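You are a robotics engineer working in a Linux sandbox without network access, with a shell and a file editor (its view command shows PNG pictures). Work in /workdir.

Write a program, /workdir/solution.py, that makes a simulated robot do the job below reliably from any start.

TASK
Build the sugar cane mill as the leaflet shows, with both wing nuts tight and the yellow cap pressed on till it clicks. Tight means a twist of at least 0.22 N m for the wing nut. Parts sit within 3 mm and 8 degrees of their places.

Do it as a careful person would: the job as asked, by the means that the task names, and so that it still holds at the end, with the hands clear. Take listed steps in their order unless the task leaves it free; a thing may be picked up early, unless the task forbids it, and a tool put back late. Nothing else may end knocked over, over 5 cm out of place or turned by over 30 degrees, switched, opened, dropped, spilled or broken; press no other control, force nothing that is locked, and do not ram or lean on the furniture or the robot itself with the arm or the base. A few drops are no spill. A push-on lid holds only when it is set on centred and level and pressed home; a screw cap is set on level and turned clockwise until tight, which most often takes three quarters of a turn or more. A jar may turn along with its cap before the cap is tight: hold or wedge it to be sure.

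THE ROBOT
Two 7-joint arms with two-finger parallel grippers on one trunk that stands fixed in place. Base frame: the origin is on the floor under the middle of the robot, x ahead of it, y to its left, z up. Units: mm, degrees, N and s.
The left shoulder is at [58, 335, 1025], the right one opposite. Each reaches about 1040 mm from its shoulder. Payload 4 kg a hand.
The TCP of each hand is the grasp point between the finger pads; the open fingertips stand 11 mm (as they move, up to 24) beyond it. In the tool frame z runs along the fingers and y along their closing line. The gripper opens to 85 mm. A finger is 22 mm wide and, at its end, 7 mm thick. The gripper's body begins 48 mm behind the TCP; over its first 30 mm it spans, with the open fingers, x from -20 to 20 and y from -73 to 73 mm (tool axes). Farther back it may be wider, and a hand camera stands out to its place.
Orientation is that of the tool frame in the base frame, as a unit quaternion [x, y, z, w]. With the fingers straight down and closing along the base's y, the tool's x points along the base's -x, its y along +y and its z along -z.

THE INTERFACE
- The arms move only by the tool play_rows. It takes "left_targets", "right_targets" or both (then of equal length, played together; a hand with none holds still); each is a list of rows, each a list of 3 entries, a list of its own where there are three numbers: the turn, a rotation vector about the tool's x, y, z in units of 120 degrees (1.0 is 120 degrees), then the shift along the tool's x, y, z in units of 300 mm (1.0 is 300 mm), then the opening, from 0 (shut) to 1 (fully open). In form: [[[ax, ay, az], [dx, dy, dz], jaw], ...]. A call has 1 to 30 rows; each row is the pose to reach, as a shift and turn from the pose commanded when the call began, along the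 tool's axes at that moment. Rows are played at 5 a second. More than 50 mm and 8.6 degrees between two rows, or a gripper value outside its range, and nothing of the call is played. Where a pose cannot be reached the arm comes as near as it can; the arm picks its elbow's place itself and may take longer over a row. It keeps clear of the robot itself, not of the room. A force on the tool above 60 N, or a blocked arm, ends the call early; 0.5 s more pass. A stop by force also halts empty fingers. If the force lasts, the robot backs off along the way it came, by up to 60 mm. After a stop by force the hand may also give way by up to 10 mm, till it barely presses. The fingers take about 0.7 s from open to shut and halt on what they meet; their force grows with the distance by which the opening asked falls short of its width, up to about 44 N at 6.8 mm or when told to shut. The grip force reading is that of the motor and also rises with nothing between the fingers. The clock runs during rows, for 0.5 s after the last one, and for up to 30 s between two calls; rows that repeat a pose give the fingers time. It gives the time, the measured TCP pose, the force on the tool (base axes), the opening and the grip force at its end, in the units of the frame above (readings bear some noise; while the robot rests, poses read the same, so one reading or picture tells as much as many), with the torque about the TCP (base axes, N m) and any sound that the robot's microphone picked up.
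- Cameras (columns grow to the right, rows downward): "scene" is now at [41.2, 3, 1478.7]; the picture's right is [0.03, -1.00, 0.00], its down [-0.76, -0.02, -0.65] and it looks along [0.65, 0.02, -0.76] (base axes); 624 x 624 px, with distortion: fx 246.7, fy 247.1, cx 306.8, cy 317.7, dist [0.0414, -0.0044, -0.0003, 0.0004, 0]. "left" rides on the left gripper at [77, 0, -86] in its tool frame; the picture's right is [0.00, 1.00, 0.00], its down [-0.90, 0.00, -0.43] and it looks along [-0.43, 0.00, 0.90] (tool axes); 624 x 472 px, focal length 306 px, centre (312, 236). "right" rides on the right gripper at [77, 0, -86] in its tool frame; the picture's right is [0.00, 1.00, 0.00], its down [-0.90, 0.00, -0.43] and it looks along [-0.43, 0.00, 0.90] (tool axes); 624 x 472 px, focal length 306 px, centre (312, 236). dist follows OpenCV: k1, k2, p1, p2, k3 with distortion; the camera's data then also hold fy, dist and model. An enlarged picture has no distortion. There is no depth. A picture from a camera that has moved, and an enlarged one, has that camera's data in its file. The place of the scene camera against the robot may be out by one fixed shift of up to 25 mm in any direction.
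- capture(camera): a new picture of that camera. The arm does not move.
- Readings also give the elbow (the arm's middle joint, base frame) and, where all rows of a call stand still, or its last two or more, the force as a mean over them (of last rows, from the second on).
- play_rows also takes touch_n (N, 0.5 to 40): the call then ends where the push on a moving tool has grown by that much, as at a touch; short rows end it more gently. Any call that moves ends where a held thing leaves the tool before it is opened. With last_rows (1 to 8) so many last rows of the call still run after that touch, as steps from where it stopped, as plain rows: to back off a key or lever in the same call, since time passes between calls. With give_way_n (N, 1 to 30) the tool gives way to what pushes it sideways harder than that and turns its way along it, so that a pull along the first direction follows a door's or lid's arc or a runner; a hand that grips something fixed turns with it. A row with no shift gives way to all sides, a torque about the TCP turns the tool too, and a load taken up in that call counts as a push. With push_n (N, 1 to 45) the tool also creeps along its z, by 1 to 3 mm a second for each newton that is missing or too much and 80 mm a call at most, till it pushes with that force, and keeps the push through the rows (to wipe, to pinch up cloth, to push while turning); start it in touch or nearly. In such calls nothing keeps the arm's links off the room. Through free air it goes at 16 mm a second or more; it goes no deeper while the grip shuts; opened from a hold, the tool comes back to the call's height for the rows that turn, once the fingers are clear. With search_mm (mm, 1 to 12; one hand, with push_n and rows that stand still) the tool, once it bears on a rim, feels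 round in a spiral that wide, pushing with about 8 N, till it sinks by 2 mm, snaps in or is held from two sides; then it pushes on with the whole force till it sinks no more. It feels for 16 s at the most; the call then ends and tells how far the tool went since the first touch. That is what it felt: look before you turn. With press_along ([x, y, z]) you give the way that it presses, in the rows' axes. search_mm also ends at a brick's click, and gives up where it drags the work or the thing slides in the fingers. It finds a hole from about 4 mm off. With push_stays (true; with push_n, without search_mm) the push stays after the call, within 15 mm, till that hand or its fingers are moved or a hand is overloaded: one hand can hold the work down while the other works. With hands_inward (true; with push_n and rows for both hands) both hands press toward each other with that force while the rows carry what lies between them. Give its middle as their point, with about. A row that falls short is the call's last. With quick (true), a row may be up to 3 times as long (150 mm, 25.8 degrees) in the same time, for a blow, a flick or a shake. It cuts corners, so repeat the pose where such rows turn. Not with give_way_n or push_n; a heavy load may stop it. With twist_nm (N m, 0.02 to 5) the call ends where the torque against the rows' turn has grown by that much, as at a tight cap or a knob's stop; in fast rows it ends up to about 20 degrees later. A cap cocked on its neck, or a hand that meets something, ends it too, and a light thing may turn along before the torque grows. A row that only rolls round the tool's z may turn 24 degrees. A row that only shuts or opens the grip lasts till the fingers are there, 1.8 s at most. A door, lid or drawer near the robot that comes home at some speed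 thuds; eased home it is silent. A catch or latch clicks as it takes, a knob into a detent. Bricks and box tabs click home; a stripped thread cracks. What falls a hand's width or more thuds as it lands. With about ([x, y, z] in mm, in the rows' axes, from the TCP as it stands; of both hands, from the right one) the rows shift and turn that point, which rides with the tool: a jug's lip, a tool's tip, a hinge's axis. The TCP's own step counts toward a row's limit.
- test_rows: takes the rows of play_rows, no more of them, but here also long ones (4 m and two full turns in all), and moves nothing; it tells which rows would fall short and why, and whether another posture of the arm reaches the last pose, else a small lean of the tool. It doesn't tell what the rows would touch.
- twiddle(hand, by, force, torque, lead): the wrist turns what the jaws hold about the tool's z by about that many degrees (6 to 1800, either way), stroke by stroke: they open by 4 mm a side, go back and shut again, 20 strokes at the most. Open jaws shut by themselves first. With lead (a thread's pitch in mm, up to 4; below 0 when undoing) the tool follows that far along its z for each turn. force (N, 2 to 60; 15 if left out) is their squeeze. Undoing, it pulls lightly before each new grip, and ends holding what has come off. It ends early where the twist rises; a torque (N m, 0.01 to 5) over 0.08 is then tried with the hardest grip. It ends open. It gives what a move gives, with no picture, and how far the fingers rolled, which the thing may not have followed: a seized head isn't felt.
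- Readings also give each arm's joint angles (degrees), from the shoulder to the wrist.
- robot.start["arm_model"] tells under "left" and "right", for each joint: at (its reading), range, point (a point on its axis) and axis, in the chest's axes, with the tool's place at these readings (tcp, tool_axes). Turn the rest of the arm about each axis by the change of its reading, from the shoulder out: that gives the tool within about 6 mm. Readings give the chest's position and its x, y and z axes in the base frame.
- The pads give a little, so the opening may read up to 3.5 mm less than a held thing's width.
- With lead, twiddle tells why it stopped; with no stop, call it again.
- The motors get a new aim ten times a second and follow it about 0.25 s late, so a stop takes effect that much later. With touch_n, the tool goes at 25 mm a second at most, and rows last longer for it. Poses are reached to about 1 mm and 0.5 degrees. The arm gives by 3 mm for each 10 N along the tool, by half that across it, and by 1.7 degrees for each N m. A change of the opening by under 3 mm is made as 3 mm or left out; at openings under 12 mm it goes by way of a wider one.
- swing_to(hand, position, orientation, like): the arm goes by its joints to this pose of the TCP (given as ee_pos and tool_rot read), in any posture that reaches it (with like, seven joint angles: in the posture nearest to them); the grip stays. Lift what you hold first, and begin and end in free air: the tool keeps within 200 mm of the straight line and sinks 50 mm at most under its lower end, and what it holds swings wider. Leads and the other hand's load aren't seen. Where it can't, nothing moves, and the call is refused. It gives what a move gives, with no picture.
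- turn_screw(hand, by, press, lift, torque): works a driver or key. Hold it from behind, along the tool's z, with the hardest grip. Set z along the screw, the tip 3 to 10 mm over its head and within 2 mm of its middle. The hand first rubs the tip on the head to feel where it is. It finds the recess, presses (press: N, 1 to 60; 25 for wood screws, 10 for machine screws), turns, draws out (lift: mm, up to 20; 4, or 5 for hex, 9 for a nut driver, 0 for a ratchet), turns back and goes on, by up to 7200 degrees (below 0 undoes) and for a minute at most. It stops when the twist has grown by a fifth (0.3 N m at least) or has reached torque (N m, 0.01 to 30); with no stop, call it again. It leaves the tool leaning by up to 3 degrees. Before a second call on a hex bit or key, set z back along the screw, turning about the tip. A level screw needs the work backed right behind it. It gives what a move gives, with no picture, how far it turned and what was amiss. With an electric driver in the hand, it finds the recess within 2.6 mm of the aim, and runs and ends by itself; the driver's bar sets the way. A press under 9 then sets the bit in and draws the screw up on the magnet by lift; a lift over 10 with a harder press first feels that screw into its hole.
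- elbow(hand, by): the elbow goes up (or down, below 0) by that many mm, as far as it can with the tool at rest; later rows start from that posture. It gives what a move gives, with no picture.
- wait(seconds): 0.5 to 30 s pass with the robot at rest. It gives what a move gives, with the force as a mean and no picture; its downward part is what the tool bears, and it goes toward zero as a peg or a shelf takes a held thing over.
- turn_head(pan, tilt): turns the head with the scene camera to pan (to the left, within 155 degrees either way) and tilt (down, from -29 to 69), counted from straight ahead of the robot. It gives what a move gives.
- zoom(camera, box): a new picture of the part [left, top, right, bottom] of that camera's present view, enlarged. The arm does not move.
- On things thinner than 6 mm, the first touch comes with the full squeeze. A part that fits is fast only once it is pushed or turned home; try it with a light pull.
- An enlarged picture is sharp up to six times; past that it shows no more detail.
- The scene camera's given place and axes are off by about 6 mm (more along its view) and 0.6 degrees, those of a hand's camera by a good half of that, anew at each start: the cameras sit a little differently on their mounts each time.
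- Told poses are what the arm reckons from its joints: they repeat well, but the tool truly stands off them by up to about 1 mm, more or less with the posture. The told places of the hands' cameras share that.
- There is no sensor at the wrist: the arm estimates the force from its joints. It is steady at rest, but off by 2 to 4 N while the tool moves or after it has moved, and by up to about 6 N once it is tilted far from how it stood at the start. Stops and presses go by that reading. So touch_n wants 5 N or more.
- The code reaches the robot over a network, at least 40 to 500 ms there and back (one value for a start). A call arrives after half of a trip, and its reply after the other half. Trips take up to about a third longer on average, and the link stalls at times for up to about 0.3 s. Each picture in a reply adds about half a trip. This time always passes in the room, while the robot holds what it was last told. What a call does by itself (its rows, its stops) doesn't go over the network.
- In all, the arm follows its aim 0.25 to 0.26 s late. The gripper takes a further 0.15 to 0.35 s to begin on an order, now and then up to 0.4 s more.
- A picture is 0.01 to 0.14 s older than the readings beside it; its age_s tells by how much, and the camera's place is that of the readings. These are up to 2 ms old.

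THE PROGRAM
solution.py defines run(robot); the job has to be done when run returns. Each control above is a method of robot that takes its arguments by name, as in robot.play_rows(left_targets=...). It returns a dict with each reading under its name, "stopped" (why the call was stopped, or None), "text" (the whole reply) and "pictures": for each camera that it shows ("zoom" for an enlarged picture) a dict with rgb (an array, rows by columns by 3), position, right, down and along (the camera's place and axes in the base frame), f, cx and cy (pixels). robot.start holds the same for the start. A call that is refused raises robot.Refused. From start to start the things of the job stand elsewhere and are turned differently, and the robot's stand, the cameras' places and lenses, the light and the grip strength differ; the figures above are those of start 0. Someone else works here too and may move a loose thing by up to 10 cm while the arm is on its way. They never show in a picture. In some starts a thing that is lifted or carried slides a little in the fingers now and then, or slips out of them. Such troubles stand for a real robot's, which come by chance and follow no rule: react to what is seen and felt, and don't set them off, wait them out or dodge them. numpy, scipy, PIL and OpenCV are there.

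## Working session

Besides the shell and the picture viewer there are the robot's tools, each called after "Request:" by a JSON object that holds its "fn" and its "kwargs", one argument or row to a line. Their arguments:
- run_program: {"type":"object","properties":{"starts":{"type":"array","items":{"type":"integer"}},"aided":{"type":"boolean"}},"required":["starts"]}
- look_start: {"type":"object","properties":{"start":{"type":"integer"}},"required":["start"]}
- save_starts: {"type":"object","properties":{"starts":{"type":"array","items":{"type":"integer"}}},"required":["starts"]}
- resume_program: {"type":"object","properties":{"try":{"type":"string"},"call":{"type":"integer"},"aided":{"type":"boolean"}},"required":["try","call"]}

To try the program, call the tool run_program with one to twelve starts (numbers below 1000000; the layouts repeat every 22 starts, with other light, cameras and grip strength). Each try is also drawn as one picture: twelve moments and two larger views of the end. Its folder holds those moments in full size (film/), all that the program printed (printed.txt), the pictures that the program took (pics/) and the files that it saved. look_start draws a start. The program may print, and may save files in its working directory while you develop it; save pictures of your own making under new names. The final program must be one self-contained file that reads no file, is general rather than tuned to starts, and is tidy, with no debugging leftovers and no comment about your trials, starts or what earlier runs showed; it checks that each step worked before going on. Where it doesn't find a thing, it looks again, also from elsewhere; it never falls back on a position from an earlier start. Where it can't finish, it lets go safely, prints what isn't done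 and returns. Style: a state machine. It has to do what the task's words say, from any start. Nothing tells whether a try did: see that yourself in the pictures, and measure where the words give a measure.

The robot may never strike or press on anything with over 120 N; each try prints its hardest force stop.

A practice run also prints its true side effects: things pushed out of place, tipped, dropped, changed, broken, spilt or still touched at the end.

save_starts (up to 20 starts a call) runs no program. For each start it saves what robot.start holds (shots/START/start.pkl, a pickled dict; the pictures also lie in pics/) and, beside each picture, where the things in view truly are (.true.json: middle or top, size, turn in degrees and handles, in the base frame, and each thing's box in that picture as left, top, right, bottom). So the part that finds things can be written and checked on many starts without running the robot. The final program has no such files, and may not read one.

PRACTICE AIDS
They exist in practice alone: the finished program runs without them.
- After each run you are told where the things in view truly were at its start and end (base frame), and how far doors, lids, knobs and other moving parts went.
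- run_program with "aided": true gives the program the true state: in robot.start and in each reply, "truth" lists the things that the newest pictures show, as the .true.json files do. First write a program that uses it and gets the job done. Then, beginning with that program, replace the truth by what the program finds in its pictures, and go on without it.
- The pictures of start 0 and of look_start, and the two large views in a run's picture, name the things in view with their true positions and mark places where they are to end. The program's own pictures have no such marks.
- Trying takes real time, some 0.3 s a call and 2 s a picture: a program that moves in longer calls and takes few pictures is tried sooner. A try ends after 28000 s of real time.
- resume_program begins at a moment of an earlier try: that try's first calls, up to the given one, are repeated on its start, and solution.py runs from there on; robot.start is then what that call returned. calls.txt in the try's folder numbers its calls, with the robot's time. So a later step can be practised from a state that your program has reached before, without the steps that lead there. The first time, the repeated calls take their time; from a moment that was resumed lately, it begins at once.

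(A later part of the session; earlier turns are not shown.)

```bash
cd /workdir && cat src/e_motion.py src/f_bench.py
```

```text
# ------------------------------------------------------------------ arms and cameras

UPPER_ARM, FOREARM, WRIST_TO_TCP = 420.8, 314.3, 309.5


class Trouble(Exception):
    """A step did not work."""


class Dropped(Trouble):
    """The held part has left the fingers."""


def eased(a, b, step):
    """Rows from pose a to pose b that speed up to `step` mm a row and slow down again."""
    distance, angle = apart(a, b)
    length = max(distance, 6.0 * angle)
    for count in itertools.count(1):
        strides = np.minimum(step, 9.0 * np.minimum(np.arange(count) + 1, count - np.arange(count)))
        if strides.sum() >= length:
            return [between(a, b, share) for share in np.cumsum(strides) / strides.sum()]


def zoom_box(view, points):
    """The box, in the picture's proportions, that holds these points."""
    pixels = np.clip(view.project(points), 0, view.size)
    share = np.clip(np.max(np.ptp(pixels, axis=0) / view.size), 1 / 6, 1)
    low = np.clip((pixels.min(0) + pixels.max(0) - share * view.size) / 2, 0, (1 - share) * view.size)
    return [float(edge) for edge in np.r_[low, low + share * view.size].round(2)]


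class Arm:
    """One arm with its gripper and camera.  `readings` is the newest reply, shared by both arms;
    `pose` is the tool's commanded pose, from which the next rows count; `sag` is how far below its told place it is."""

    def __init__(self, robot, side, readings):
        self.robot, self.side, self.readings = robot, side, readings
        self.sign = 1 if side == "left" else -1
        self.shoulder = np.array(readings["chest position"]) + [60.0, 329.3 * self.sign, 0.0]
        self.frame = View(readings["pictures"][side])
        self.mount, self.sag, self.sounds = np.eye(4), 0.0, ""
        self.pose, self.asked, self.parked = self.measured, FULL_OPENING, False

    def read(self, name):
        return np.array(self.readings[f"{self.side}_{name}"], float)

    @property
    def measured(self):
        return pose(self.read("ee_pos") - self.sag * UP, Rotation.from_quat(self.read("tool_rot")).as_matrix())

    @property
    def opening(self):
        return float(self.read("grip_width"))

    def call(self, name, **arguments):
        try:
            reply = getattr(self.robot, name)(**arguments)
        except self.robot.Refused as refusal:
            raise Trouble(f"{name} was refused: {refusal}") from None
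        self.readings.update(reply)
        self.sounds += str(reply.get("heard") or "")
        return reply

    def correct(self, error):
        """Allows for things having been seen that much too high."""
        self.sag += error
        self.pose = shift(z=-error) @ self.pose

    # Kinematics, with the elbow as high as it goes.

    def posture(self, tool):
        """The seven joint angles for a tool pose, and the distance from shoulder to wrist."""
        x, y, z = tool[:3, 3] - WRIST_TO_TCP * tool[:3, 2] - self.shoulder
        span = math.hypot(x, y, z)
        bend = math.acos(min(1, max(-1, (span ** 2 - UPPER_ARM ** 2 - FOREARM ** 2) / (2 * UPPER_ARM * FOREARM))))
        lift = math.acos(z / span) - math.atan2(FOREARM * math.sin(bend), UPPER_ARM + FOREARM * math.cos(bend))
        pan, lift, bend = math.degrees(math.atan2(y, x)), math.degrees(lift), math.degrees(bend)
        m = (turn("z", pan) @ turn("y", lift + bend))[:3, :3].T @ tool[:3, :3]
        twist, flex, roll = np.degrees([math.atan2(m[1, 2], m[0, 2]), math.acos(min(1, max(-1, m[2, 2]))),
                                        math.atan2(-m[2, 1], m[2, 0])])
        return np.array([-self.sign * pan, lift, 0, bend, self.sign * twist, flex, self.sign * roll]), span

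    def strain(self, tool):
        """How awkward a tool pose is: 0 when easy, infinite when out of reach."""
        joints, span = self.posture(tool)
        twist, flex, roll = np.abs(joints[4:])
        if not (275 < span < 729 and 9 < flex < 112 and twist < 110 and roll < 165 and joints[1] > 10):
            return np.inf
        return ((max(span - 675, 0) / 28) ** 2 + (max(350 - span, 0) / 50) ** 2 + (max(30 - flex, 0) / 14) ** 2
                + (max(flex - 95, 0) / 12) ** 2 + (max(20 - joints[1], 0) / 7) ** 2 + (twist / 80) ** 2 + (roll / 125) ** 4)

    def heading(self, tool):
        """The tool's turn about the vertical, counted so that the wrist need not pass its stop."""
        outward = bearing(tool[:3, 3] - self.shoulder)
        return outward + wrap(yaw_of(tool @ turn("x", 180)) - outward)

    def blend(self, a, b, share):
        """A pose on the way from a to b, which leads round the shoulder and never nearer to it."""
        def polar(tool):
            x, y, z = tool[:3, 3] - self.shoulder
            return np.array([np.hypot(x, y), bearing((x, y)), z, self.heading(tool)])

        first, last = polar(a), polar(b)
        radius, pan, z, heading = first + share * (last - first)
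        lean = between(turn("z", -first[3]) @ a, turn("z", -last[3]) @ b, share)
        return pose(self.shoulder + apply(turn("z", pan), [radius, 0, z]), (turn("z", heading) @ lean)[:3, :3])

    # Moves.

    def play(self, poses, opening=None, **options):
        """Plays these tool poses as rows.  Gives the last reply."""
        self.parked = False
        self.asked = self.asked if opening is None else float(np.clip(opening, 0, FULL_OPENING))
        for first in range(0, len(poses), 30):
            batch = poses[first:first + 30]
            twists = [to_twist(inv(self.pose) @ tool) for tool in batch]
            rows = [[(t[3:] / 120).tolist(), (t[:3] / 300).tolist(), self.asked / FULL_OPENING] for t in twists]
            reply = self.call("play_rows", **{f"{self.side}_targets": rows}, **options)
            self.pose = self.measured if reply["stopped"] else batch[-1]
            if "left the tool" in (reply["stopped"] or ""):
                raise Dropped(reply["stopped"])
            if reply["stopped"]:
                break
        return reply

    def run(self, poses, opening=None):
        """Plays rows through free air, where the measured pose is a noisy check on the commanded one."""
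        reply = self.play(poses, opening)
        distance, angle = apart(self.pose, self.measured)
        self.pose = between(self.pose, self.measured, 0.25 if distance < 2.0 and angle < 1.5 else 1.0)
        if reply["stopped"] or distance > 15:
            raise Trouble(f"the {self.side} arm did not get there: {reply['stopped']}")

    def glide(self, *goals, opening=None, step=36.0):
        stops = (self.pose,) + goals
        self.run([row for a, b in zip(stops, stops[1:]) for row in eased(a, b, step)], opening)

    def feel(self, goal, force, step=4.0):
        """Moves slowly until the push on the tool has grown by that force; tells whether it did."""
        start = self.pose
        distance, angle = apart(start, goal)
        count = int(max(distance / step, angle / 3)) + 1
        stopped = self.play([between(start, goal, (k + 1) / count) for k in range(count)], touch_n=force)["stopped"]
        if stopped and "row's line" in stopped:
            way = (goal - start)[:3, 3]
            self.pose = between(start, goal, (self.measured - start)[:3, 3] @ way / max(way @ way, 1e-6))
        return bool(stopped)

    def jaws(self, opening):
        self.play([self.pose], opening)

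    def swing(self, tool):
        self.call("swing_to", hand=self.side, position=tool[:3, 3].tolist(), like=self.posture(tool)[0].tolist(),
                  orientation=Rotation.from_matrix(tool[:3, :3]).as_quat().tolist())
        self.pose = self.measured

    def raise_elbow(self):
        """Brings the elbow back up, and so away from the wall and the other arm."""
        highest = self.shoulder[2] + UPPER_ARM * np.cos(np.radians(self.posture(self.pose)[0][1]))
        sag = highest - self.read("elbow")[2]
        if sag > 16:
            self.call("elbow", hand=self.side, by=float(sag))
            self.pose = self.measured

    # The hand's camera.

    def bodies(self):
        """What this arm hides from other cameras."""
        tool, links = self.pose, Shape(1.0)
        joints = self.shoulder, self.read("elbow"), apply(tool, [0, 0, -WRIST_TO_TCP])
        for a, b in zip(joints, joints[1:]):
            links.block(np.vstack([end + corners(-55, 55, -55, 55, -55, 55) for end in (a, b)]))
        return [(links, np.eye(4)), (WRIST, tool), (finger_shape(round(self.opening)), tool)]

    def look(self, points=None):
        """A picture of the whole view, or enlarged round these points.  Its `tool` is the hand's pose in it."""
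        if points is None:
            picture = self.call("capture", camera=self.side)["pictures"][self.side]
        else:
            self.frame.pose = self.pose @ CAMERA_MOUNT @ self.mount
            picture = self.call("zoom", camera=self.side, box=zoom_box(self.frame, points))["pictures"]["zoom"]
        view = View(picture, self.mount)
        view.pose, view.tool = shift(z=-self.sag) @ view.pose, shift(z=-self.sag) @ view.told @ inv(CAMERA_MOUNT)
        view.blockers = [(finger_shape(round(self.opening)), view.tool), (PALM, view.tool)]
        return view

    def calibrate(self):
        """Finds from the finger pads how the camera sits on the hand."""
        for opening in (40.0, 55.0, 30.0):
            self.jaws(opening)
            half, tip = self.opening / 2 + 16, fingertip(self.opening)
            view = self.look(apply(self.pose, corners(-13, 13, -half, half, tip - 43, tip + 9)))
            view.pose, view.blockers = CAMERA_MOUNT, []
            fit = locate([view], pad_shape(self.opening), np.eye(4), [8, 8, 10, 0.8, 0.8, 0.8], CAMERA_MOUNT)
            if fit.score > 0.72:
                self.mount = inv(fit.pose @ CAMERA_MOUNT) @ CAMERA_MOUNT
                return
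        raise Trouble(f"the {self.side} camera does not show its fingers clearly")


class Head:
    """The scene camera."""

    def __init__(self, arms, readings):
        self.arms, self.mount = arms, np.eye(4)
        self.frame = View(readings["pictures"]["scene"])

    def face(self, pan, tilt):
        self.arms[0].call("turn_head", pan=float(pan), tilt=float(tilt))
        self.frame = self.look()

    def look(self, points=None):
        if points is None:
            picture = self.arms[0].call("capture", camera="scene")["pictures"]["scene"]
        else:
            self.frame.pose = self.frame.told @ self.mount
            picture = self.arms[0].call("zoom", camera="scene", box=zoom_box(self.frame, points))["pictures"]["zoom"]
        view = View(picture, self.mount)
        view.blockers = [body for arm in self.arms for body in arm.bodies()]
        return view


# ------------------------------------------------------------------ free space

BENCH = rectangle(-210, 480, -596, 596)
ROOM = (corners(-800, 700, -900, -592, 0, 3000), corners(440, 700, -900, 1100, 0, 3000),
        corners(-210, 440, 620, 1100, 0, 60), corners(130, 440, 700, 1100, 0, 280))


class Relief:
    """How high things stand at each spot round the mill."""

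    CORNER, EXTENT = np.array([-800.0, -900.0]), np.array([1500, 2000])

    def __init__(self, mill, bodies):
        self.back, self.maps = inv(mill), {}
        self.bodies = sorted([apply(self.back, body) for body in bodies] + list(ROOM), key=lambda p: p[:, 2].max())

    def heights(self, margin):
        """The size of a cell, and the map with everything widened by the margin."""
        if margin not in self.maps:
            cell = max(1.0, margin / 4)
            heights = np.full(np.int32(self.EXTENT[::-1] / cell), -DECK, np.float32)
            for points in self.bodies:
                outline = cv2.convexHull(np.int32(16 * (points[:, :2] - self.CORNER) / cell))
                cv2.fillConvexPoly(heights, outline, float(points[:, 2].max()), shift=4)
            size = 2 * int(margin / cell) + 1
            self.maps[margin] = cell, cv2.dilate(heights, cv2.getStructuringElement(cv2.MORPH_ELLIPSE, (size, size)))
        return self.maps[margin]

    def rise(self, tool, skin, margin=18):
        """How far the skin, in the tool's frame, has to go up to be free; below 0 if it is free already."""
        cell, heights = self.heights(margin)
        points = apply(self.back @ tool, skin)
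        column, row = np.clip(np.rint((points[:, :2] - self.CORNER) / cell).astype(int), 0, np.array(heights.shape[::-1]) - 1).T
        return float(np.max(heights[row, column] - points[:, 2]))


def route(arm, relief, skin, start, goal, headroom=16.0):
    """The stops of a way up, over what stands between, and above the goal; None if the arm has no such way."""
    distance = np.linalg.norm((goal - start)[:2, 3])
    swing = max(abs(arm.heading(goal) - arm.heading(start)), apart(start, goal)[1])
    shares = np.linspace(0, 1, int(max(distance / 12, swing / 4)) + 2)
    tools = [arm.blend(start, goal, share) for share in shares]
    rises = np.array([max(relief.rise(tool, skin) + headroom, 0) for tool in tools])
    if rises.max() > 400:
        return None
    for i, j in itertools.combinations(range(len(shares)), 2):
        rises[i:j + 1] = np.maximum(rises[i:j + 1], np.linspace(rises[i], rises[j], j - i + 1))
    stops = [shift(z=rise) @ tool for tool, rise in zip(tools, rises)]
    reached = [np.isfinite(arm.strain(tool)) for tool in stops]
    if rises[0] < 5 and reached[-1]:
        reached = reached[reached.index(True):] if np.isinf(arm.strain(start)) else reached[1:]
    return stops if all(reached) else None


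def paced(stops, step):
    """Rows along a chain of close stops, which speed up and slow down at its ends."""
    gaps = [max(distance, 6.0 * angle, 1e-6) for distance, angle in map(apart, stops, stops[1:])]
    marks = np.r_[0, np.cumsum(gaps)]
    rows = []
    for row in eased(np.eye(4), shift(marks[-1]), step):
        k = min(np.searchsorted(marks, row[0, 3], "right"), len(gaps)) - 1
        rows.append(between(stops[k], stops[k + 1], (row[0, 3] - marks[k]) / gaps[k]))
    return rows


# ------------------------------------------------------------------ what stands on the bench

ROLLERS = (LONG_ROLLER, SHORT_ROLLER)
PARTS = (BUSH, LONG_ROLLER, SHORT_ROLLER, GUIDE, BEAM, NUT, GEAR, CRANK, CAP)


class Thing:
    """A thing at its last seen pose; `seat` is its place in the mill once it is mounted."""

    def __init__(self, kind, place):
        self.kind, self.pose, self.seat = kind, place, None

    @property
    def middle(self):
        return apply(self.pose, self.kind.middle)

    @property
    def body(self):
        return self.kind.shape, self.pose


class Bench:
    """The mill's base, the leaflet, and the things that have been found so far."""

    def __init__(self, mill):
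        self.mill, self.fixtures, self.things = mill, [], []

    @property
    def level(self):
        return self.mill[2, 3] - DECK

    def loose(self, kind=None):
        return [thing for thing in self.things if thing.seat is None and kind in (None, thing.kind)]

    def missing(self):
        return [kind for kind in PARTS + (HOLDER,) if sum(thing.kind is kind for thing in self.things) < kind.count]

    def bodies(self, *without):
        return [(BASE.shape, self.mill)] + self.fixtures + [thing.body for thing in self.things if thing not in without]

    def mounted(self):
        return [thing for thing in self.things if thing.seat]

    def part_at(self, y, *kinds):
        return next(thing for thing in self.mounted() if thing.kind in kinds and thing.seat.y == y)

    def site(self, seat):
        """What stands round a seat, as one shape in the seat's frame."""
        shape, back = Shape(1.0), inv(self.mill @ seat.pose)
        for part, place in [(BASE.shape, self.mill)] + [thing.body for thing in self.mounted()]:
            shape.include(part, back @ place, seat.span)
        return shape

    def holds(self, points, margin=0.0):
        local = apply(inv(self.mill), points)[..., :2]
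        return np.all((local > BENCH.min(0) + margin) & (local < BENCH.max(0) - margin), -1)

    def maps(self, view, bodies):
        """The colour maps of the bench, without these bodies."""
        covered = np.zeros(view.size[::-1], np.uint8)
        for shape, place in list(bodies) + view.blockers:
            paint(view, shape, place, covered)
        covered = widened(covered, 2.5 * view.scale(view.ground(view.size / 2, self.level)))
        table = self.holds(view.ground(view.pixels, self.level))
        unseen = covered | ~(table | self.holds(view.ground(view.pixels, self.level + 40)))
        return {colour: np.where(unseen, np.float32(UNSEEN), values)
                for colour, values in colour_maps(view, table & ~covered).items()}

    def share_seen(self, view, thing):
        points = apply(thing.pose, thing.kind.skin[::1 + len(thing.kind.skin) // 80])
        return np.mean(view.shows(view.project(points)) & view.unhidden(points, self.bodies(thing)))

    def relief(self, *without, roaming=0):
        """The relief without these things; `roaming` allows for loose ones having strayed that far, and for missing ones."""
        solids = [apply(place, solid.points) for shape, place in self.bodies(*without) for solid in shape.solids]
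        for thing in self.loose() if roaming else ():
            if thing not in without:
                points = apply(thing.pose, thing.kind.hull.points)
                solids.append(np.vstack([points + step for step in at_height(circle(roaming, 8), 0)]))
        for kind in self.missing() if roaming else ():
            solids.append(apply(self.mill, at_height(BENCH, kind.height - DECK)))
        return Relief(self.mill, solids)

    def fit(self, view, kind, place, others, reach):
        """Fits a thing that keeps resting as it does."""
        swing = 2 + 60 * reach / kind.radius
        if kind.outline != kind.period and not kind.outline and place[2, 2] > 0.99:
            swing = kind.period / 2
        return locate([view], kind.shape, place, [reach, reach, 0.0, 0.0, 0.0, swing], pose(apply(place, kind.middle)), others)

    def identify(self, view, maps, pixel, kinds, others, best=60.0):
        """Which of these kinds, in which pose, makes the patch of colour at this pixel; None if none beats `best`."""
        guesses = [(score + 0.1 * (rest[2, 2] > 0.99), kind, place) for kind in kinds for rest in kind.rests
                   for score, place in match(view, maps, kind, rest, pixel, self.level, 0.6 * kind.radius)]
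        guesses.sort(key=lambda guess: -guess[0])
        found = None
        for score, kind, place in guesses[:6]:
            if score > max(0.4, guesses[0][0] - 0.25) and self.holds(apply(place, kind.middle)):
                fit = self.fit(view, kind, place, others, 3.0)
                evidence = fit.evidence * (1.25 if place[2, 2] > 0.99 else 1.0)
                if fit.score > 0.66 and evidence > best:
                    best, found = evidence, Thing(kind, fit.pose)
        return found

    def confirm(self, view, maps, thing):
        """Whether a thing is still where it was; its pose is brought up to date."""
        colour, place = slide(view, maps, thing.kind, thing.pose, 10)
        fit = self.fit(view, thing.kind, place if colour > 0.6 else thing.pose, self.bodies(thing), 3 if colour > 0.6 else 8)
        if fit.score > 0.62:
            thing.pose = fit.pose
        return fit.score > 0.62 or colour > 0.7

    def scan(self, view):
        """Checks the loose things in view, forgets those that have gone, and looks for the missing ones."""
        maps = self.maps(view, self.bodies(*self.loose()))
        for thing in self.loose():
            if self.share_seen(view, thing) > 0.6 and not self.confirm(view, maps, thing):
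                self.things.remove(thing)
        for colour in COLOURS:
            tried = []
            while kinds := [kind for kind in self.missing() if kind.colour == colour]:
                maps = self.maps(view, self.bodies())
                least = min(kind.patch for kind in kinds)
                for pixel, _ in blobs(view, maps[colour], self.level + 15, least)[:8]:
                    if all(np.linalg.norm(pixel - other) > 6 for other in tried):
                        tried.append(pixel)
                        if thing := self.identify(view, maps, pixel, kinds, self.bodies()):
                            self.things.append(thing)
                            break
                else:
                    break
        for holder in self.loose(HOLDER) if GUIDE in self.missing() else ():
            fit = self.fit(view, GUIDE, holder.pose @ HOLDER_SLOT, self.bodies(), 3.0)
            if fit.score > 0.62 and fit.evidence > 40:
                self.things.append(Thing(GUIDE, fit.pose))

    def inspect(self, view, thing):
        """Takes a close look at what a thing is and how it lies.  Gives it, or what it turned out to be; None if unclear."""
        others = self.bodies(thing)
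        fit = self.fit(view, thing.kind, thing.pose, others, 2.0)
        alike = [kind for kind in PARTS if kind.colour == thing.kind.colour]
        best = max(fit.evidence * (1.3 if thing.pose[2, 2] > 0.99 else 1.05), 60.0)
        other = self.identify(view, self.maps(view, others), view.project(thing.middle), alike, others, best)
        if other:
            self.things[self.things.index(thing)] = other
            return other
        thing.pose = fit.pose
        return thing if fit.score > 0.55 else None
```

```bash
cd /workdir && cat src/g_plan.py src/z_dev.py build.py ed.py lg.py ins.py
```

```text
# ------------------------------------------------------------------ grips, seats and plans

ALL_ROUND, BOTH_WAYS, END_ON = range(0, 360, 15), (0, 180), (90, 270)
SKEWED = (0, 15, 30, 150, 165, 180, 195, 210, 330, 345)
TILTS = (0, 10, 20, 30, 45, 60, 75, 90, 120, 135, -10, -20, -30, -45, -60, -120, -135)
HOVER = 55.0


class Grip:
    """Fingers across the point (x, 0, z) of a part, their tips `depth` past it and within the heights `room`."""

    def __init__(self, z, width, depth, room, headings=ALL_ROUND, tilts=TILTS, rolls=(0,), x=0.0, cost=0.0, mounts=True):
        self.point, self.width, self.depth, self.room = np.array([x, 0.0, z]), width, depth, room
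        self.ways, self.cost, self.mounts = list(itertools.product(tilts, headings, rolls)), cost, mounts

    @functools.lru_cache(maxsize=None)
    def tool(self, tilt, heading, roll=0):
        """The tool's pose in the part's frame; on a shallow part a leaning pad takes it near its lower corner."""
        tip, half = fingertip(self.width), self.width / 2 + 6.7
        aside = np.clip(tilt / 9, -5, 5) * np.sign(91 - abs(tilt)) if self.depth < 7 else 0.0
        tool = hand_pose(self.point, heading, tilt, roll) @ shift(aside, 0, self.depth - tip)
        pads = apply(tool, corners(-6.5, 6.5, -half, half, tip - 30, tip - 4.5))[:, 2]
        if abs(tilt) > 90:
            return shift(z=min(0.0, self.room[1] - 4.5 - pads.max())) @ tool
        return shift(z=max(0.0, self.room[0] + 4.5 - pads.min())) @ tool


ROLLER_GRIPS = [Grip(95, 14, 6, (88.5, 120), tilts=(0, 10, 20, 30, -10, -20)),
                Grip(55, 50, 12, (25, 80), tilts=(30, 45, 60, 75, 90, 135, -45, -60, -75, -90, -135), cost=2.0)]
BEAM_TILTS = (0, 10, 20, 30, 40, -10, -20, -30)
GRIPS = {BUSH: [Grip(14.5, 30, 3.2, (11.3, 17.3))],
         LONG_ROLLER: ROLLER_GRIPS,
         SHORT_ROLLER: ROLLER_GRIPS,
         GUIDE: [Grip(44, 64, 1.5, (20, 68), END_ON), Grip(60, 8, 12, (30, 68), BOTH_WAYS, cost=4.0)],
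         BEAM: [Grip(8, 42, 6, (1.5, 14), BOTH_WAYS, BEAM_TILTS, (0, 6, -6, 12, -12), x, abs(x) / 20)
                for x in (0, 30, -30)],
         NUT: [Grip(6, 18, 4.3, (1.7, 18.3), SKEWED), Grip(14, 40, 7, (3, 18.3), END_ON, cost=3.0, mounts=False)]
         + [Grip(16, 4, 3.3, (12.7, 18.3), BOTH_WAYS, x=x, cost=6.0, mounts=False) for x in (15, -15)],
         GEAR: [Grip(16, 26, 4.5, (11.5, 20.3)), Grip(5, 59, 3.5, (1.5, 20), range(15, 360, 30), cost=5.0, mounts=False)],
         CRANK: [Grip(8, 26, 6.3, (1.7, 14), SKEWED), Grip(56, 22, 9, (30, 68), x=88, cost=3.0, mounts=False)],
         CAP: [Grip(8, 24, 5, (3, 15.3))]}


class Seat:
    """A place in the mill.  A part is clear of it `entry` mm higher up, and fits it every `period` degrees.
    The edges within `span` mm of it show a camera where it is."""

    def __init__(self, step, kind, place, entry, period, span, steepest=90):
        self.step, self.kind, self.pose, self.entry = step, kind, place, entry
        self.period, self.span, self.steepest = period, span, steepest
        self.y, self.keyed = place[1, 3], kind in (GEAR, CRANK)


def leaflet_seats():
    across = turn("z", 90)
    meshing = {y: shift(0, y) @ turn("z", 15 * bool(y)) for y in SHAFTS}
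    return ([Seat(2, BUSH, shift(0, y, -10), 10, 15, 75) for y in SHAFTS]
            + [Seat(3, SHORT_ROLLER if y else LONG_ROLLER, shift(z=-6.6) @ meshing[y], 15.6, 90, 55) for y in SHAFTS]
            + [Seat(4, GUIDE, shift(*SLOT) @ across, 10, 180, 60),
               Seat(5, BEAM, shift(z=BEAM_SEAT) @ across, 65.6, 180, 135)]
            + [Seat(6, NUT, shift(0, y, BEAM_TOP), STUD_TOP - BEAM_TOP, 15, 30, steepest=0) for y in POSTS]
            + [Seat(7.5 if y else 7, GEAR, shift(z=BEAM_TOP) @ meshing[y], 21.4 if y else 49.6, 90, 18) for y in SHAFTS]
            + [Seat(8, CRANK, shift(z=118), 27.6, 360, 18),
               Seat(9, CAP, shift(z=135.6), 10, 15, 18)])


class Hold:
    """A way for an arm to have its fingers round a part at some place."""

    def __init__(self, arm, grip, way, tool, opening, cost):
        self.arm, self.grip, self.tool, self.opening, self.cost = arm, grip, tool, opening, cost
        self.tilt, self.heading, self.roll = way


def holds(arms, relief, kind, place, lift, picking):
    """All holds that are in reach, also `lift` mm higher up, and leave the open fingers room."""
    found = []
    gaps = ((16, 5, 0), (16, 3, 0.6), (11, 2, 2), (8, 1, 5)) if picking else ((10, 4, 0), (10, 2, 1.5), (7, 1, 4))
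    for grip in GRIPS[kind]:
        for way in grip.ways:
            tool = place @ grip.tool(*way)
            if tool[2, 2] > 0.05 or abs(tool[2, 1]) > 0.25 or way[2] and not picking:
                continue
            strains = [(arm, 0.5 * (arm.strain(tool) + arm.strain(shift(z=lift) @ tool))) for arm in arms]
            strains = [(arm, strain) for arm, strain in strains if np.isfinite(strain)]
            for gap, margin, tightness in gaps if strains else ():
                opening = min(round(grip.width + gap), FULL_OPENING)
                if relief.rise(tool, hand_skin(opening), margin) < -0.3:
                    cost = grip.cost / 2 + tightness + (lean_of(-tool) / 40) ** 2 + (way[2] / 6) ** 2
                    found += [Hold(arm, grip, way, tool, opening, cost + strain) for arm, strain in strains]
                    break
    return found


class Plan:
    """One arm takes a thing and puts it down: in its seat, or else somewhere better."""

    def __init__(self, thing, pick, put, seat):
        self.thing, self.pick, self.put, self.seat, self.arm = thing, pick, put, seat, pick.arm
        self.held = inv(pick.grip.tool(pick.tilt, pick.heading))
        self.goal = put.tool @ self.held
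        swing = self.arm.heading(pick.tool) - self.arm.heading(put.tool)
        self.hover = shift(z=HOVER) @ pick.tool
        distance, angle = apart(self.arm.pose, self.hover)
        self.at_hand = distance < 30 and angle < 25
        self.cost = pick.cost + put.cost + 0.5 * self.arm.parked + (swing / 140) ** 2 - 2.0 * self.at_hand

    @property
    def skin(self):
        return np.r_[hand_skin(round(self.pick.grip.width)), apply(self.held, self.thing.kind.skin)]


def pairings(thing, picks, puts, period, seat=None):
    """Each pick with the cheapest put that holds the part in the same way."""
    def key(hold):
        return hold.arm, hold.grip, hold.tilt, hold.heading % period

    best = {key(put): put for put in sorted(puts, key=lambda put: -put.cost)}
    return [Plan(thing, pick, best[key(pick)], seat) for pick in picks if key(pick) in best]


class Planner:
    """Chooses which part goes next, with which arm and grip, and by way of which stop if it needs one."""

    def __init__(self, arms, bench):
        self.arms, self.bench = arms, bench

    def way_out(self, thing):
        """The shift that draws a thing out from under the deck, so that it can be lifted."""
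        bench = self.bench
        if apply(thing.pose, thing.kind.hull.points)[:, 2].min() > bench.level + 3:
            return np.eye(4)
        deck = Relief(bench.mill, [apply(bench.mill, solid.points) for solid in BASE.shape.solids])
        outward = bench.mill[:3, 0] * np.sign(apply(inv(bench.mill), thing.middle)[0])
        shifts = (pose(distance * outward) for distance in range(0, 130, 6))
        return next((out for out in shifts if deck.rise(out @ thing.pose, thing.kind.skin, 3) < 15), np.eye(4))

    def picks(self, thing):
        return holds(self.arms, self.bench.relief(), thing.kind, thing.pose, HOVER, True)

    def mountings(self, thing, seat):
        found = holds(self.arms, self.bench.relief(thing), seat.kind, self.bench.mill @ seat.pose, seat.entry + 15, False)
        return [hold for hold in found if hold.grip.mounts and abs(hold.tilt) <= seat.steepest]

    def cheapest(self, plans):
        """The cheapest of these plans, all for one thing, that has a way from the pick to the put."""
        if plans:
            relief, out = self.bench.relief(plans[0].thing), self.way_out(plans[0].thing)
            for plan in sorted(plans, key=lambda plan: plan.cost)[:30]:
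                if route(plan.arm, relief, plan.skin, out @ plan.pick.tool, plan.put.tool):
                    return plan
        return None

    def direct(self, thing, mountings):
        """The best way straight into a seat; `mountings` are the holds at each of the seats."""
        picks, spinning = self.picks(thing), thing.pose[2, 2] < 0.9 and not thing.kind.outline
        return self.cheapest([plan for seat, puts in mountings.items()
                              for plan in pairings(thing, picks, puts, 15 if spinning else seat.period, seat)])

    def stops(self, thing, rests, goal):
        """Free places for a thing, those near the way from it to the goal first."""
        bench, kind, relief = self.bench, thing.kind, self.bench.relief(thing)
        spots = apply(bench.mill, list(itertools.product(range(-160, 161, 40), range(-450, 451, 50), [-DECK])))
        spots = [spot for spot in spots if min(arm.strain(hand_pose(spot + 60 * UP, bearing(spot))) for arm in self.arms) < 1.5]
        spots.sort(key=lambda spot: np.linalg.norm(spot - thing.middle) + 1.5 * np.linalg.norm(spot - goal))
        for rest in rests:
            upright = rest[2, 2] > 0.99
            if upright and kind in ROLLERS:
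                places = [holder.pose @ shift(x, 0, 6.4) for holder in bench.loose(HOLDER) for x in HOLDER_HOLES]
                yield from (place for place in places if relief.rise(place @ shift(z=16), kind.skin, 3) < 17)
                continue
            centred = pose(-apply(rest, kind.middle) * [1, 1, 0]) @ rest
            spins = [0] if upright and kind.outline < 90 else range(0, kind.outline if upright else 360, 45)
            places = (pose(spot) @ turn("z", yaw_of(bench.mill) + spin) @ centred for spot in spots for spin in spins)
            yield from itertools.islice((place for place in places if relief.rise(place, kind.skin, 32) < 1
                                         and bench.holds(apply(place, kind.hull.points), 25).all()), 40)

    def detour(self, thing, mountings):
        """A way to a stop from which the thing goes into a seat, or else to one where it lies better than now."""
        kind, here, picks, relief = thing.kind, thing.pose, self.picks(thing), self.bench.relief(thing)
        goal = apply(self.bench.mill, next(iter(mountings)).pose[:3, 3])
        rests = sorted((rest for rest in kind.rests if lean_of(rest) < min(lean_of(here) + 5, 100)), key=lean_of)
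        found = []
        for stop in self.stops(thing, rests, goal) if picks else ():
            puts = holds({pick.arm for pick in picks}, relief, kind, stop, HOVER, False)
            plan = self.cheapest(pairings(thing, picks, puts, kind.outline or 15))
            if plan:
                thing.pose = plan.goal
                onward = self.direct(thing, mountings)
                thing.pose = here
                if onward or lean_of(stop) < lean_of(here) - 30:
                    found.append((plan.cost + (onward.cost if onward else 100), plan))
                if len(found) > 8 or found and found[-1][0] < 8:
                    break
        return min(found, key=lambda entry: entry[0])[1] if found else None

    def plan(self, things, seats):
        """The best plan for any of these things; those that have fallen over go first, while there is most room."""
        for group in ([thing for thing in things if thing.pose[2, 2] < 0.9], things):
            mountings = {thing: {seat: self.mountings(thing, seat) for seat in seats if seat.kind is thing.kind} for thing in group}
            plans = [plan for thing in group if (plan := self.direct(thing, mountings[thing]))]
            if plans:
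                return min(plans, key=lambda plan: plan.cost)
        return next(filter(None, (self.detour(thing, mountings[thing]) for thing in things)), None)

    def refuge(self, arm, thing, held):
        """A free place where the arm can put down what it holds, however that sits in the fingers."""
        kind, relief = thing.kind, self.bench.relief(thing)
        skin = hand_skin(round(arm.opening) + 10)
        lowest = apply(thing.pose, kind.hull.points)[:, 2].min()
        as_held = pose(-thing.middle * [1, 1, 0] - lowest * UP) @ thing.pose
        for stop in self.stops(thing, sorted(kind.rests, key=lean_of) + [as_held], thing.middle):
            for angle in range(0, 360, kind.outline or 15):
                tool = stop @ turn("z", angle) @ inv(held)
                if (arm.strain(tool) < 4 and abs(tool[2, 1]) < 0.25 and relief.rise(tool, skin, 4) < 0
                        and route(arm, relief, np.r_[skin, apply(held, kind.skin)], arm.pose, tool)):
                    return tool @ held
        return None


# ---- dev hooks
import pickle, time as _time, base64, zlib, traceback
np.set_printoptions(precision=1, suppress=True, linewidth=200)
_LOG=open('log.txt','w');_J=[None];_N=[0]
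def log(*a):
    j=_J[0];print('%4d %6.1f'%(_N[0],j.scout.readings['time'] if j else 0),*a,file=_LOG,flush=True)
_call=Arm.call
def _c(s,name,**k):
    _N[0]+=1
    try: r=_call(s,name,**k)
    except Trouble as e: log('   REFUSED',e);raise
    if name not in('capture','zoom'):
        o={a:(np.round(b,2) if not isinstance(b,str) else b) for a,b in k.items() if 'targets' not in a and a not in('hand','like','orientation','press_along')}
        n=len(k.get(s.side+'_targets',[]))
        log('     ',s.side[0],name[:5],n,o or '',s.read('ee_pos'),'w%.1f'%s.opening,'F',s.read('wrist_force'),'Tz%.2f'%s.read('ft_torque')[2],(r.get('stopped') or '').replace('the force on the tool changed by as much as was asked','TOUCH').split('; the comm')[0],r.get('heard') or '', r['text'][-300:].replace('\n',' ') if 'search_mm' in k or name=='twiddle' else '','yaw%.1f'%s.heading(s.measured) if 'twist_nm' in k or name=='wait' else '','| J',s.read('joint angles').round().astype(int),'nom',s.posture(s.measured)[0].round().astype(int),'E',s.read('elbow').round().astype(int))
    return r
Arm.call=_c
_loc=locate
_NAMES={id(k.shape):k.name for k in PARTS+(BASE,HOLDER,LEAFLET)};_V=[0]
def locate(views,shape,place,spread,frame=None,others=()):
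    f=_loc(views,shape,place,spread,frame,others)
    if _V[0]:
        fr=pose(place[:3,3]) if frame is None else frame
        log('    fit',_NAMES.get(id(shape),'site'),'%.2f'%f.score,f.count,to_twist(inv(fr)@f.pose@inv(place)@fr))
        _FITS.append((_N[0],_NAMES.get(id(shape)),views[0].pose,views[0].tool,f.pose,f.score));pickle.dump(_FITS,open('fits.pkl','wb'))
    return f
_FITS=[]
def _state(j):
    seats=j.scout.__dict__.setdefault('_all',list(j.open_seats))
    return dict(mill=j.bench.mill,fix=[p for s,p in j.bench.fixtures],things=[(t.kind.name,t.pose,t.seat and seats.index(t.seat)) for t in j.bench.things],
      mounts=[a.mount for a in j.scout.arms],head=(j.scout.head.mount,j.scout.head.frame.told),homes=[j.scout.homes[a] for a in j.scout.arms],parked=[a.parked for a in j.scout.arms],sag=[a.sag for a in j.scout.arms],asked=[a.asked for a in j.scout.arms],last=j.last_seen,seats=[s.pose for s in seats])
_STATES={}
def _wrap(cls,name,verbose=0):
    f=getattr(cls,name)
    def g(s,*a,**k):
        j=_J[0];t=_time.process_time();old=_V[0];_V[0]=verbose
        if name=='choose' and j.bench:
            _STATES[_N[0]]=_state(j);pickle.dump(_STATES,open('states.pkl','wb'))
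        log(name.upper() if cls is Job and not a else '  '+name,*[x for x in a if isinstance(x,(Exception,int,float))],j.thing.kind.name if j.thing and name in('grasp','insert') else '')
        if name=='setback': print('setback',_N[0],a[1].__name__,a[0])
        try: r=f(s,*a,**k)
        finally: _V[0]=old
        if name=='choose' and j.plan:
            p=j.plan;log('  plan',p.thing.kind.name,p.thing.middle,'lean%.0f'%lean_of(p.thing.pose),p.arm.side,'w',p.pick.grip.width,'tilt',p.pick.tilt,'roll',p.pick.roll,'open',p.pick.opening,'cost%.1f'%p.cost,'seat' if p.seat else 'STOP',apply(inv(j.bench.mill),p.goal[:3,3]),'cpu%.1f'%(_time.process_time()-t))
        if name in('lower',): log('   ->',round(r,2))
        if name=='scan': log('   missing',[k.name for k in s.missing()],'cpu%.1f'%(_time.process_time()-t))
        return r
    g.__name__=name;setattr(cls,name,g)
for _n in 'survey choose approach grasp put_aside lose release finish setback lower press_home tighten'.split(): _wrap(Job,_n)
for _n in 'carry insert set_down screw regrip check'.split(): _wrap(Job,_n,1)
_wrap(Bench,'scan');_wrap(Bench,'inspect',1)
RESUME=None
def run(robot):
    if RESUME:
        d=pickle.loads(zlib.decompress(base64.b64decode(RESUME)));_N[0]=d['n']
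        for p in d['pics'].values(): p['rgb']=np.zeros(p['rgb'],np.uint8)
        class R:
            start=dict(robot.start,pictures=d['pics'],**{'chest position':[0.1,0,1024.9]});Refused=robot.Refused
            def __getattr__(s,n): return getattr(robot,n)
        j=_J[0]=Job(R());sc=j.scout;seats=sc._all=list(j.open_seats);b=j.bench=sc.bench=Bench(d['mill']);b.fixtures=[(LEAFLET.shape,p) for p in d['fix']]
        for n,p,k in d['things']:
            t=Thing([q for q in PARTS+(HOLDER,) if q.name==n][0],p);b.things.append(t)
            if k is not None: t.seat=seats[k];j.open_seats.remove(t.seat)
            elif abs(apply(p,t.kind.hull.points)[:,2].min()-b.level)<5: t.pose=shift(z=b.level-apply(p,t.kind.hull.points)[:,2].min())@p
        for a,m,h,pk,ak in zip(sc.arms,d['mounts'],d['homes'],d['parked'],d['asked']): a.mount=m;sc.homes[a]=sc.home_for(a);a.parked=pk;a.asked=ak
        for a,g in zip(sc.arms,d.get('sag',(0,0))): a.correct(g)
        sc.head.mount,sc.head.frame.told=d['head'];j.planner=Planner(sc.arms,b);j.last_seen=d['last'];j.survey=j.choose
    else: j=_J[0]=Job(robot)
    t=_time.time()
    try: j.run()
    except Exception: traceback.print_exc(limit=-4);log(traceback.format_exc())
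    print('end: calls',_N[0],'time',j.scout.readings['time'],'real',round(_time.time()-t),'cpu',round(_time.process_time()))
import sys,glob,pickle,zlib,base64,json
parts=sorted(glob.glob('src/[a-h]_*.py'))
s=''.join(open(p).read() for p in parts)
if 'final' not in sys.argv:
    d=open('src/z_dev.py').read()
    if len(sys.argv)>2:
        st=pickle.load(open(glob.glob(f'runs/{sys.argv[1]}*')[0]+'/states.pkl','rb'));n=int(sys.argv[2]);x=dict(st[n],n=n)
        x['pics']={c:dict(json.load(open(f'shots/0/pics/000_{c}.json')),rgb=(624 if c=='scene' else 472,624,3)) for c in('left','right','scene')}
        d=d.replace('RESUME=None','RESUME='+repr(base64.b64encode(zlib.compress(pickle.dumps(x))).decode()))
    s+=d
    import os
    if os.environ.get('EXP'): s+=open(os.environ['EXP']).read()
compile(s,'solution.py','exec');open('solution.py','w').write(s);print(len(s.splitlines()),'lines')
def sub(f,a,b):
    f='/workdir/src/'+f if '/' not in f else f
    s=open(f).read();assert s.count(a)==1,(f,a[:60],s.count(a));open(f,'w').write(s.replace(a,b))
def between(f,a,b,new):
    f='/workdir/src/'+f
    s=open(f).read();assert s.count(a)==1,(f,a,s.count(a));i=s.index(a);j=s.index(b,i+1) if b else len(s);open(f,'w').write(s[:i]+new+s[j:])
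import sys,glob,re
# lg.py run from to [all]
f=glob.glob(f'runs/{sys.argv[1]}*')[0]+'/log.txt';a,b=int(sys.argv[2]),int(sys.argv[3]);full=len(sys.argv)>4;ins=False
for l in open(f):
    try: n=int(l[:4])
    except: print(l.rstrip());continue
    if 'inspect' in l: ins=1;continue
    if ins and 'fit' in l:
        ins+=1
        if ins>(4 if full else 2): continue
    else: ins=False
    if not a<=n<=b or re.search(r'scan $|CHOOSE|TAKE_AIM|missing \[\]|RELEASE|CHECK|  lower|APPROACH|CARRY',l): continue
    if not full and re.search(r' [lr] (play_|elbow)',l) and not re.search('stopped|click|thud|crack|push_n',l): continue
    if 'J' not in sys.argv: l=l.split('| J')[0]
    l=re.sub(r'np.float64\(([-\d.]+)\)',r'\1',l);l=re.sub(r'stopped in row (\d+) \(\w+ hand\): the (\w+) on.*?(?=\[|$)',r'STOP\1 \2 ',l);l=re.sub(r' +',' ',l).replace('[ ','[').replace("'",'')
    print(l.rstrip()[:230])
import sys,glob,re
import numpy as np
# ins.py run-prefix [bad] : one line per insertion
for d in sorted(glob.glob(f'runs/{sys.argv[1]}*')):
    L=open(d+'/log.txt').read().splitlines();print(d)
    plan='';i=0
    def vec(l): return np.array(re.findall(r'\[([-\d. ]+)\]',l)[0].split(),float)
    for i,l in enumerate(L):
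        if '  plan' in l: plan=re.search(r'(left|right) w (\d+) tilt (-?\d+)',l)
        if 'INSERT' in l:
            site=[x for x in L[max(i-4,0):i] if 'fit site' in x]
            s=site[-1].split('fit site')[1] if site else ''
            out=[];before=None;res=''
            for x in L[i+1:i+26]:
                if re.search('RELEASE|SCREW|setback',x):
                    res='BLOCKED' if 'setback' in x else '';break
                if re.search(r' [lr] play_',x):
                    if 'touch_n' in x:
                        p=vec(x);out.append('d%s F%s'%((p-before)[:2].round(1),re.search(r'F (\[.*?\])',x).group(1))+('T' if 'stopped' in x else ''))
                    elif not out: before=vec(x)
                if '->' in x: out.append('h'+x.split('->')[1].strip())
            if not res:
                for k,x in enumerate(L[i+1:i+45]):
                    if 'CHECK' in x:
                        f=[y for y in L[i+k+2:i+k+4] if 'fit' in y];res='chk '+' / '.join(re.sub(r'.*fit [a-z ]+','',y) for y in f)+(' BAD' if 'setback' in L[i+k+4] else '');break
                    if 'SCREW' in x: break
            if len(sys.argv)>2 and not re.search('BLOCKED|BAD',res): continue
            t='%s %s %s%s site%s %s %s'%(l[:4],l.split('INSERT')[1].strip()[:7],plan.group(1)[0],plan.group(3),s,' '.join(out[-4:]),res)
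            print(re.sub(r'-?0\.(?=[ \]])','0',re.sub(r' +',' ',t)).replace('[ ','[').replace(' ]',']').replace(' 0 0 0]',']'))
```

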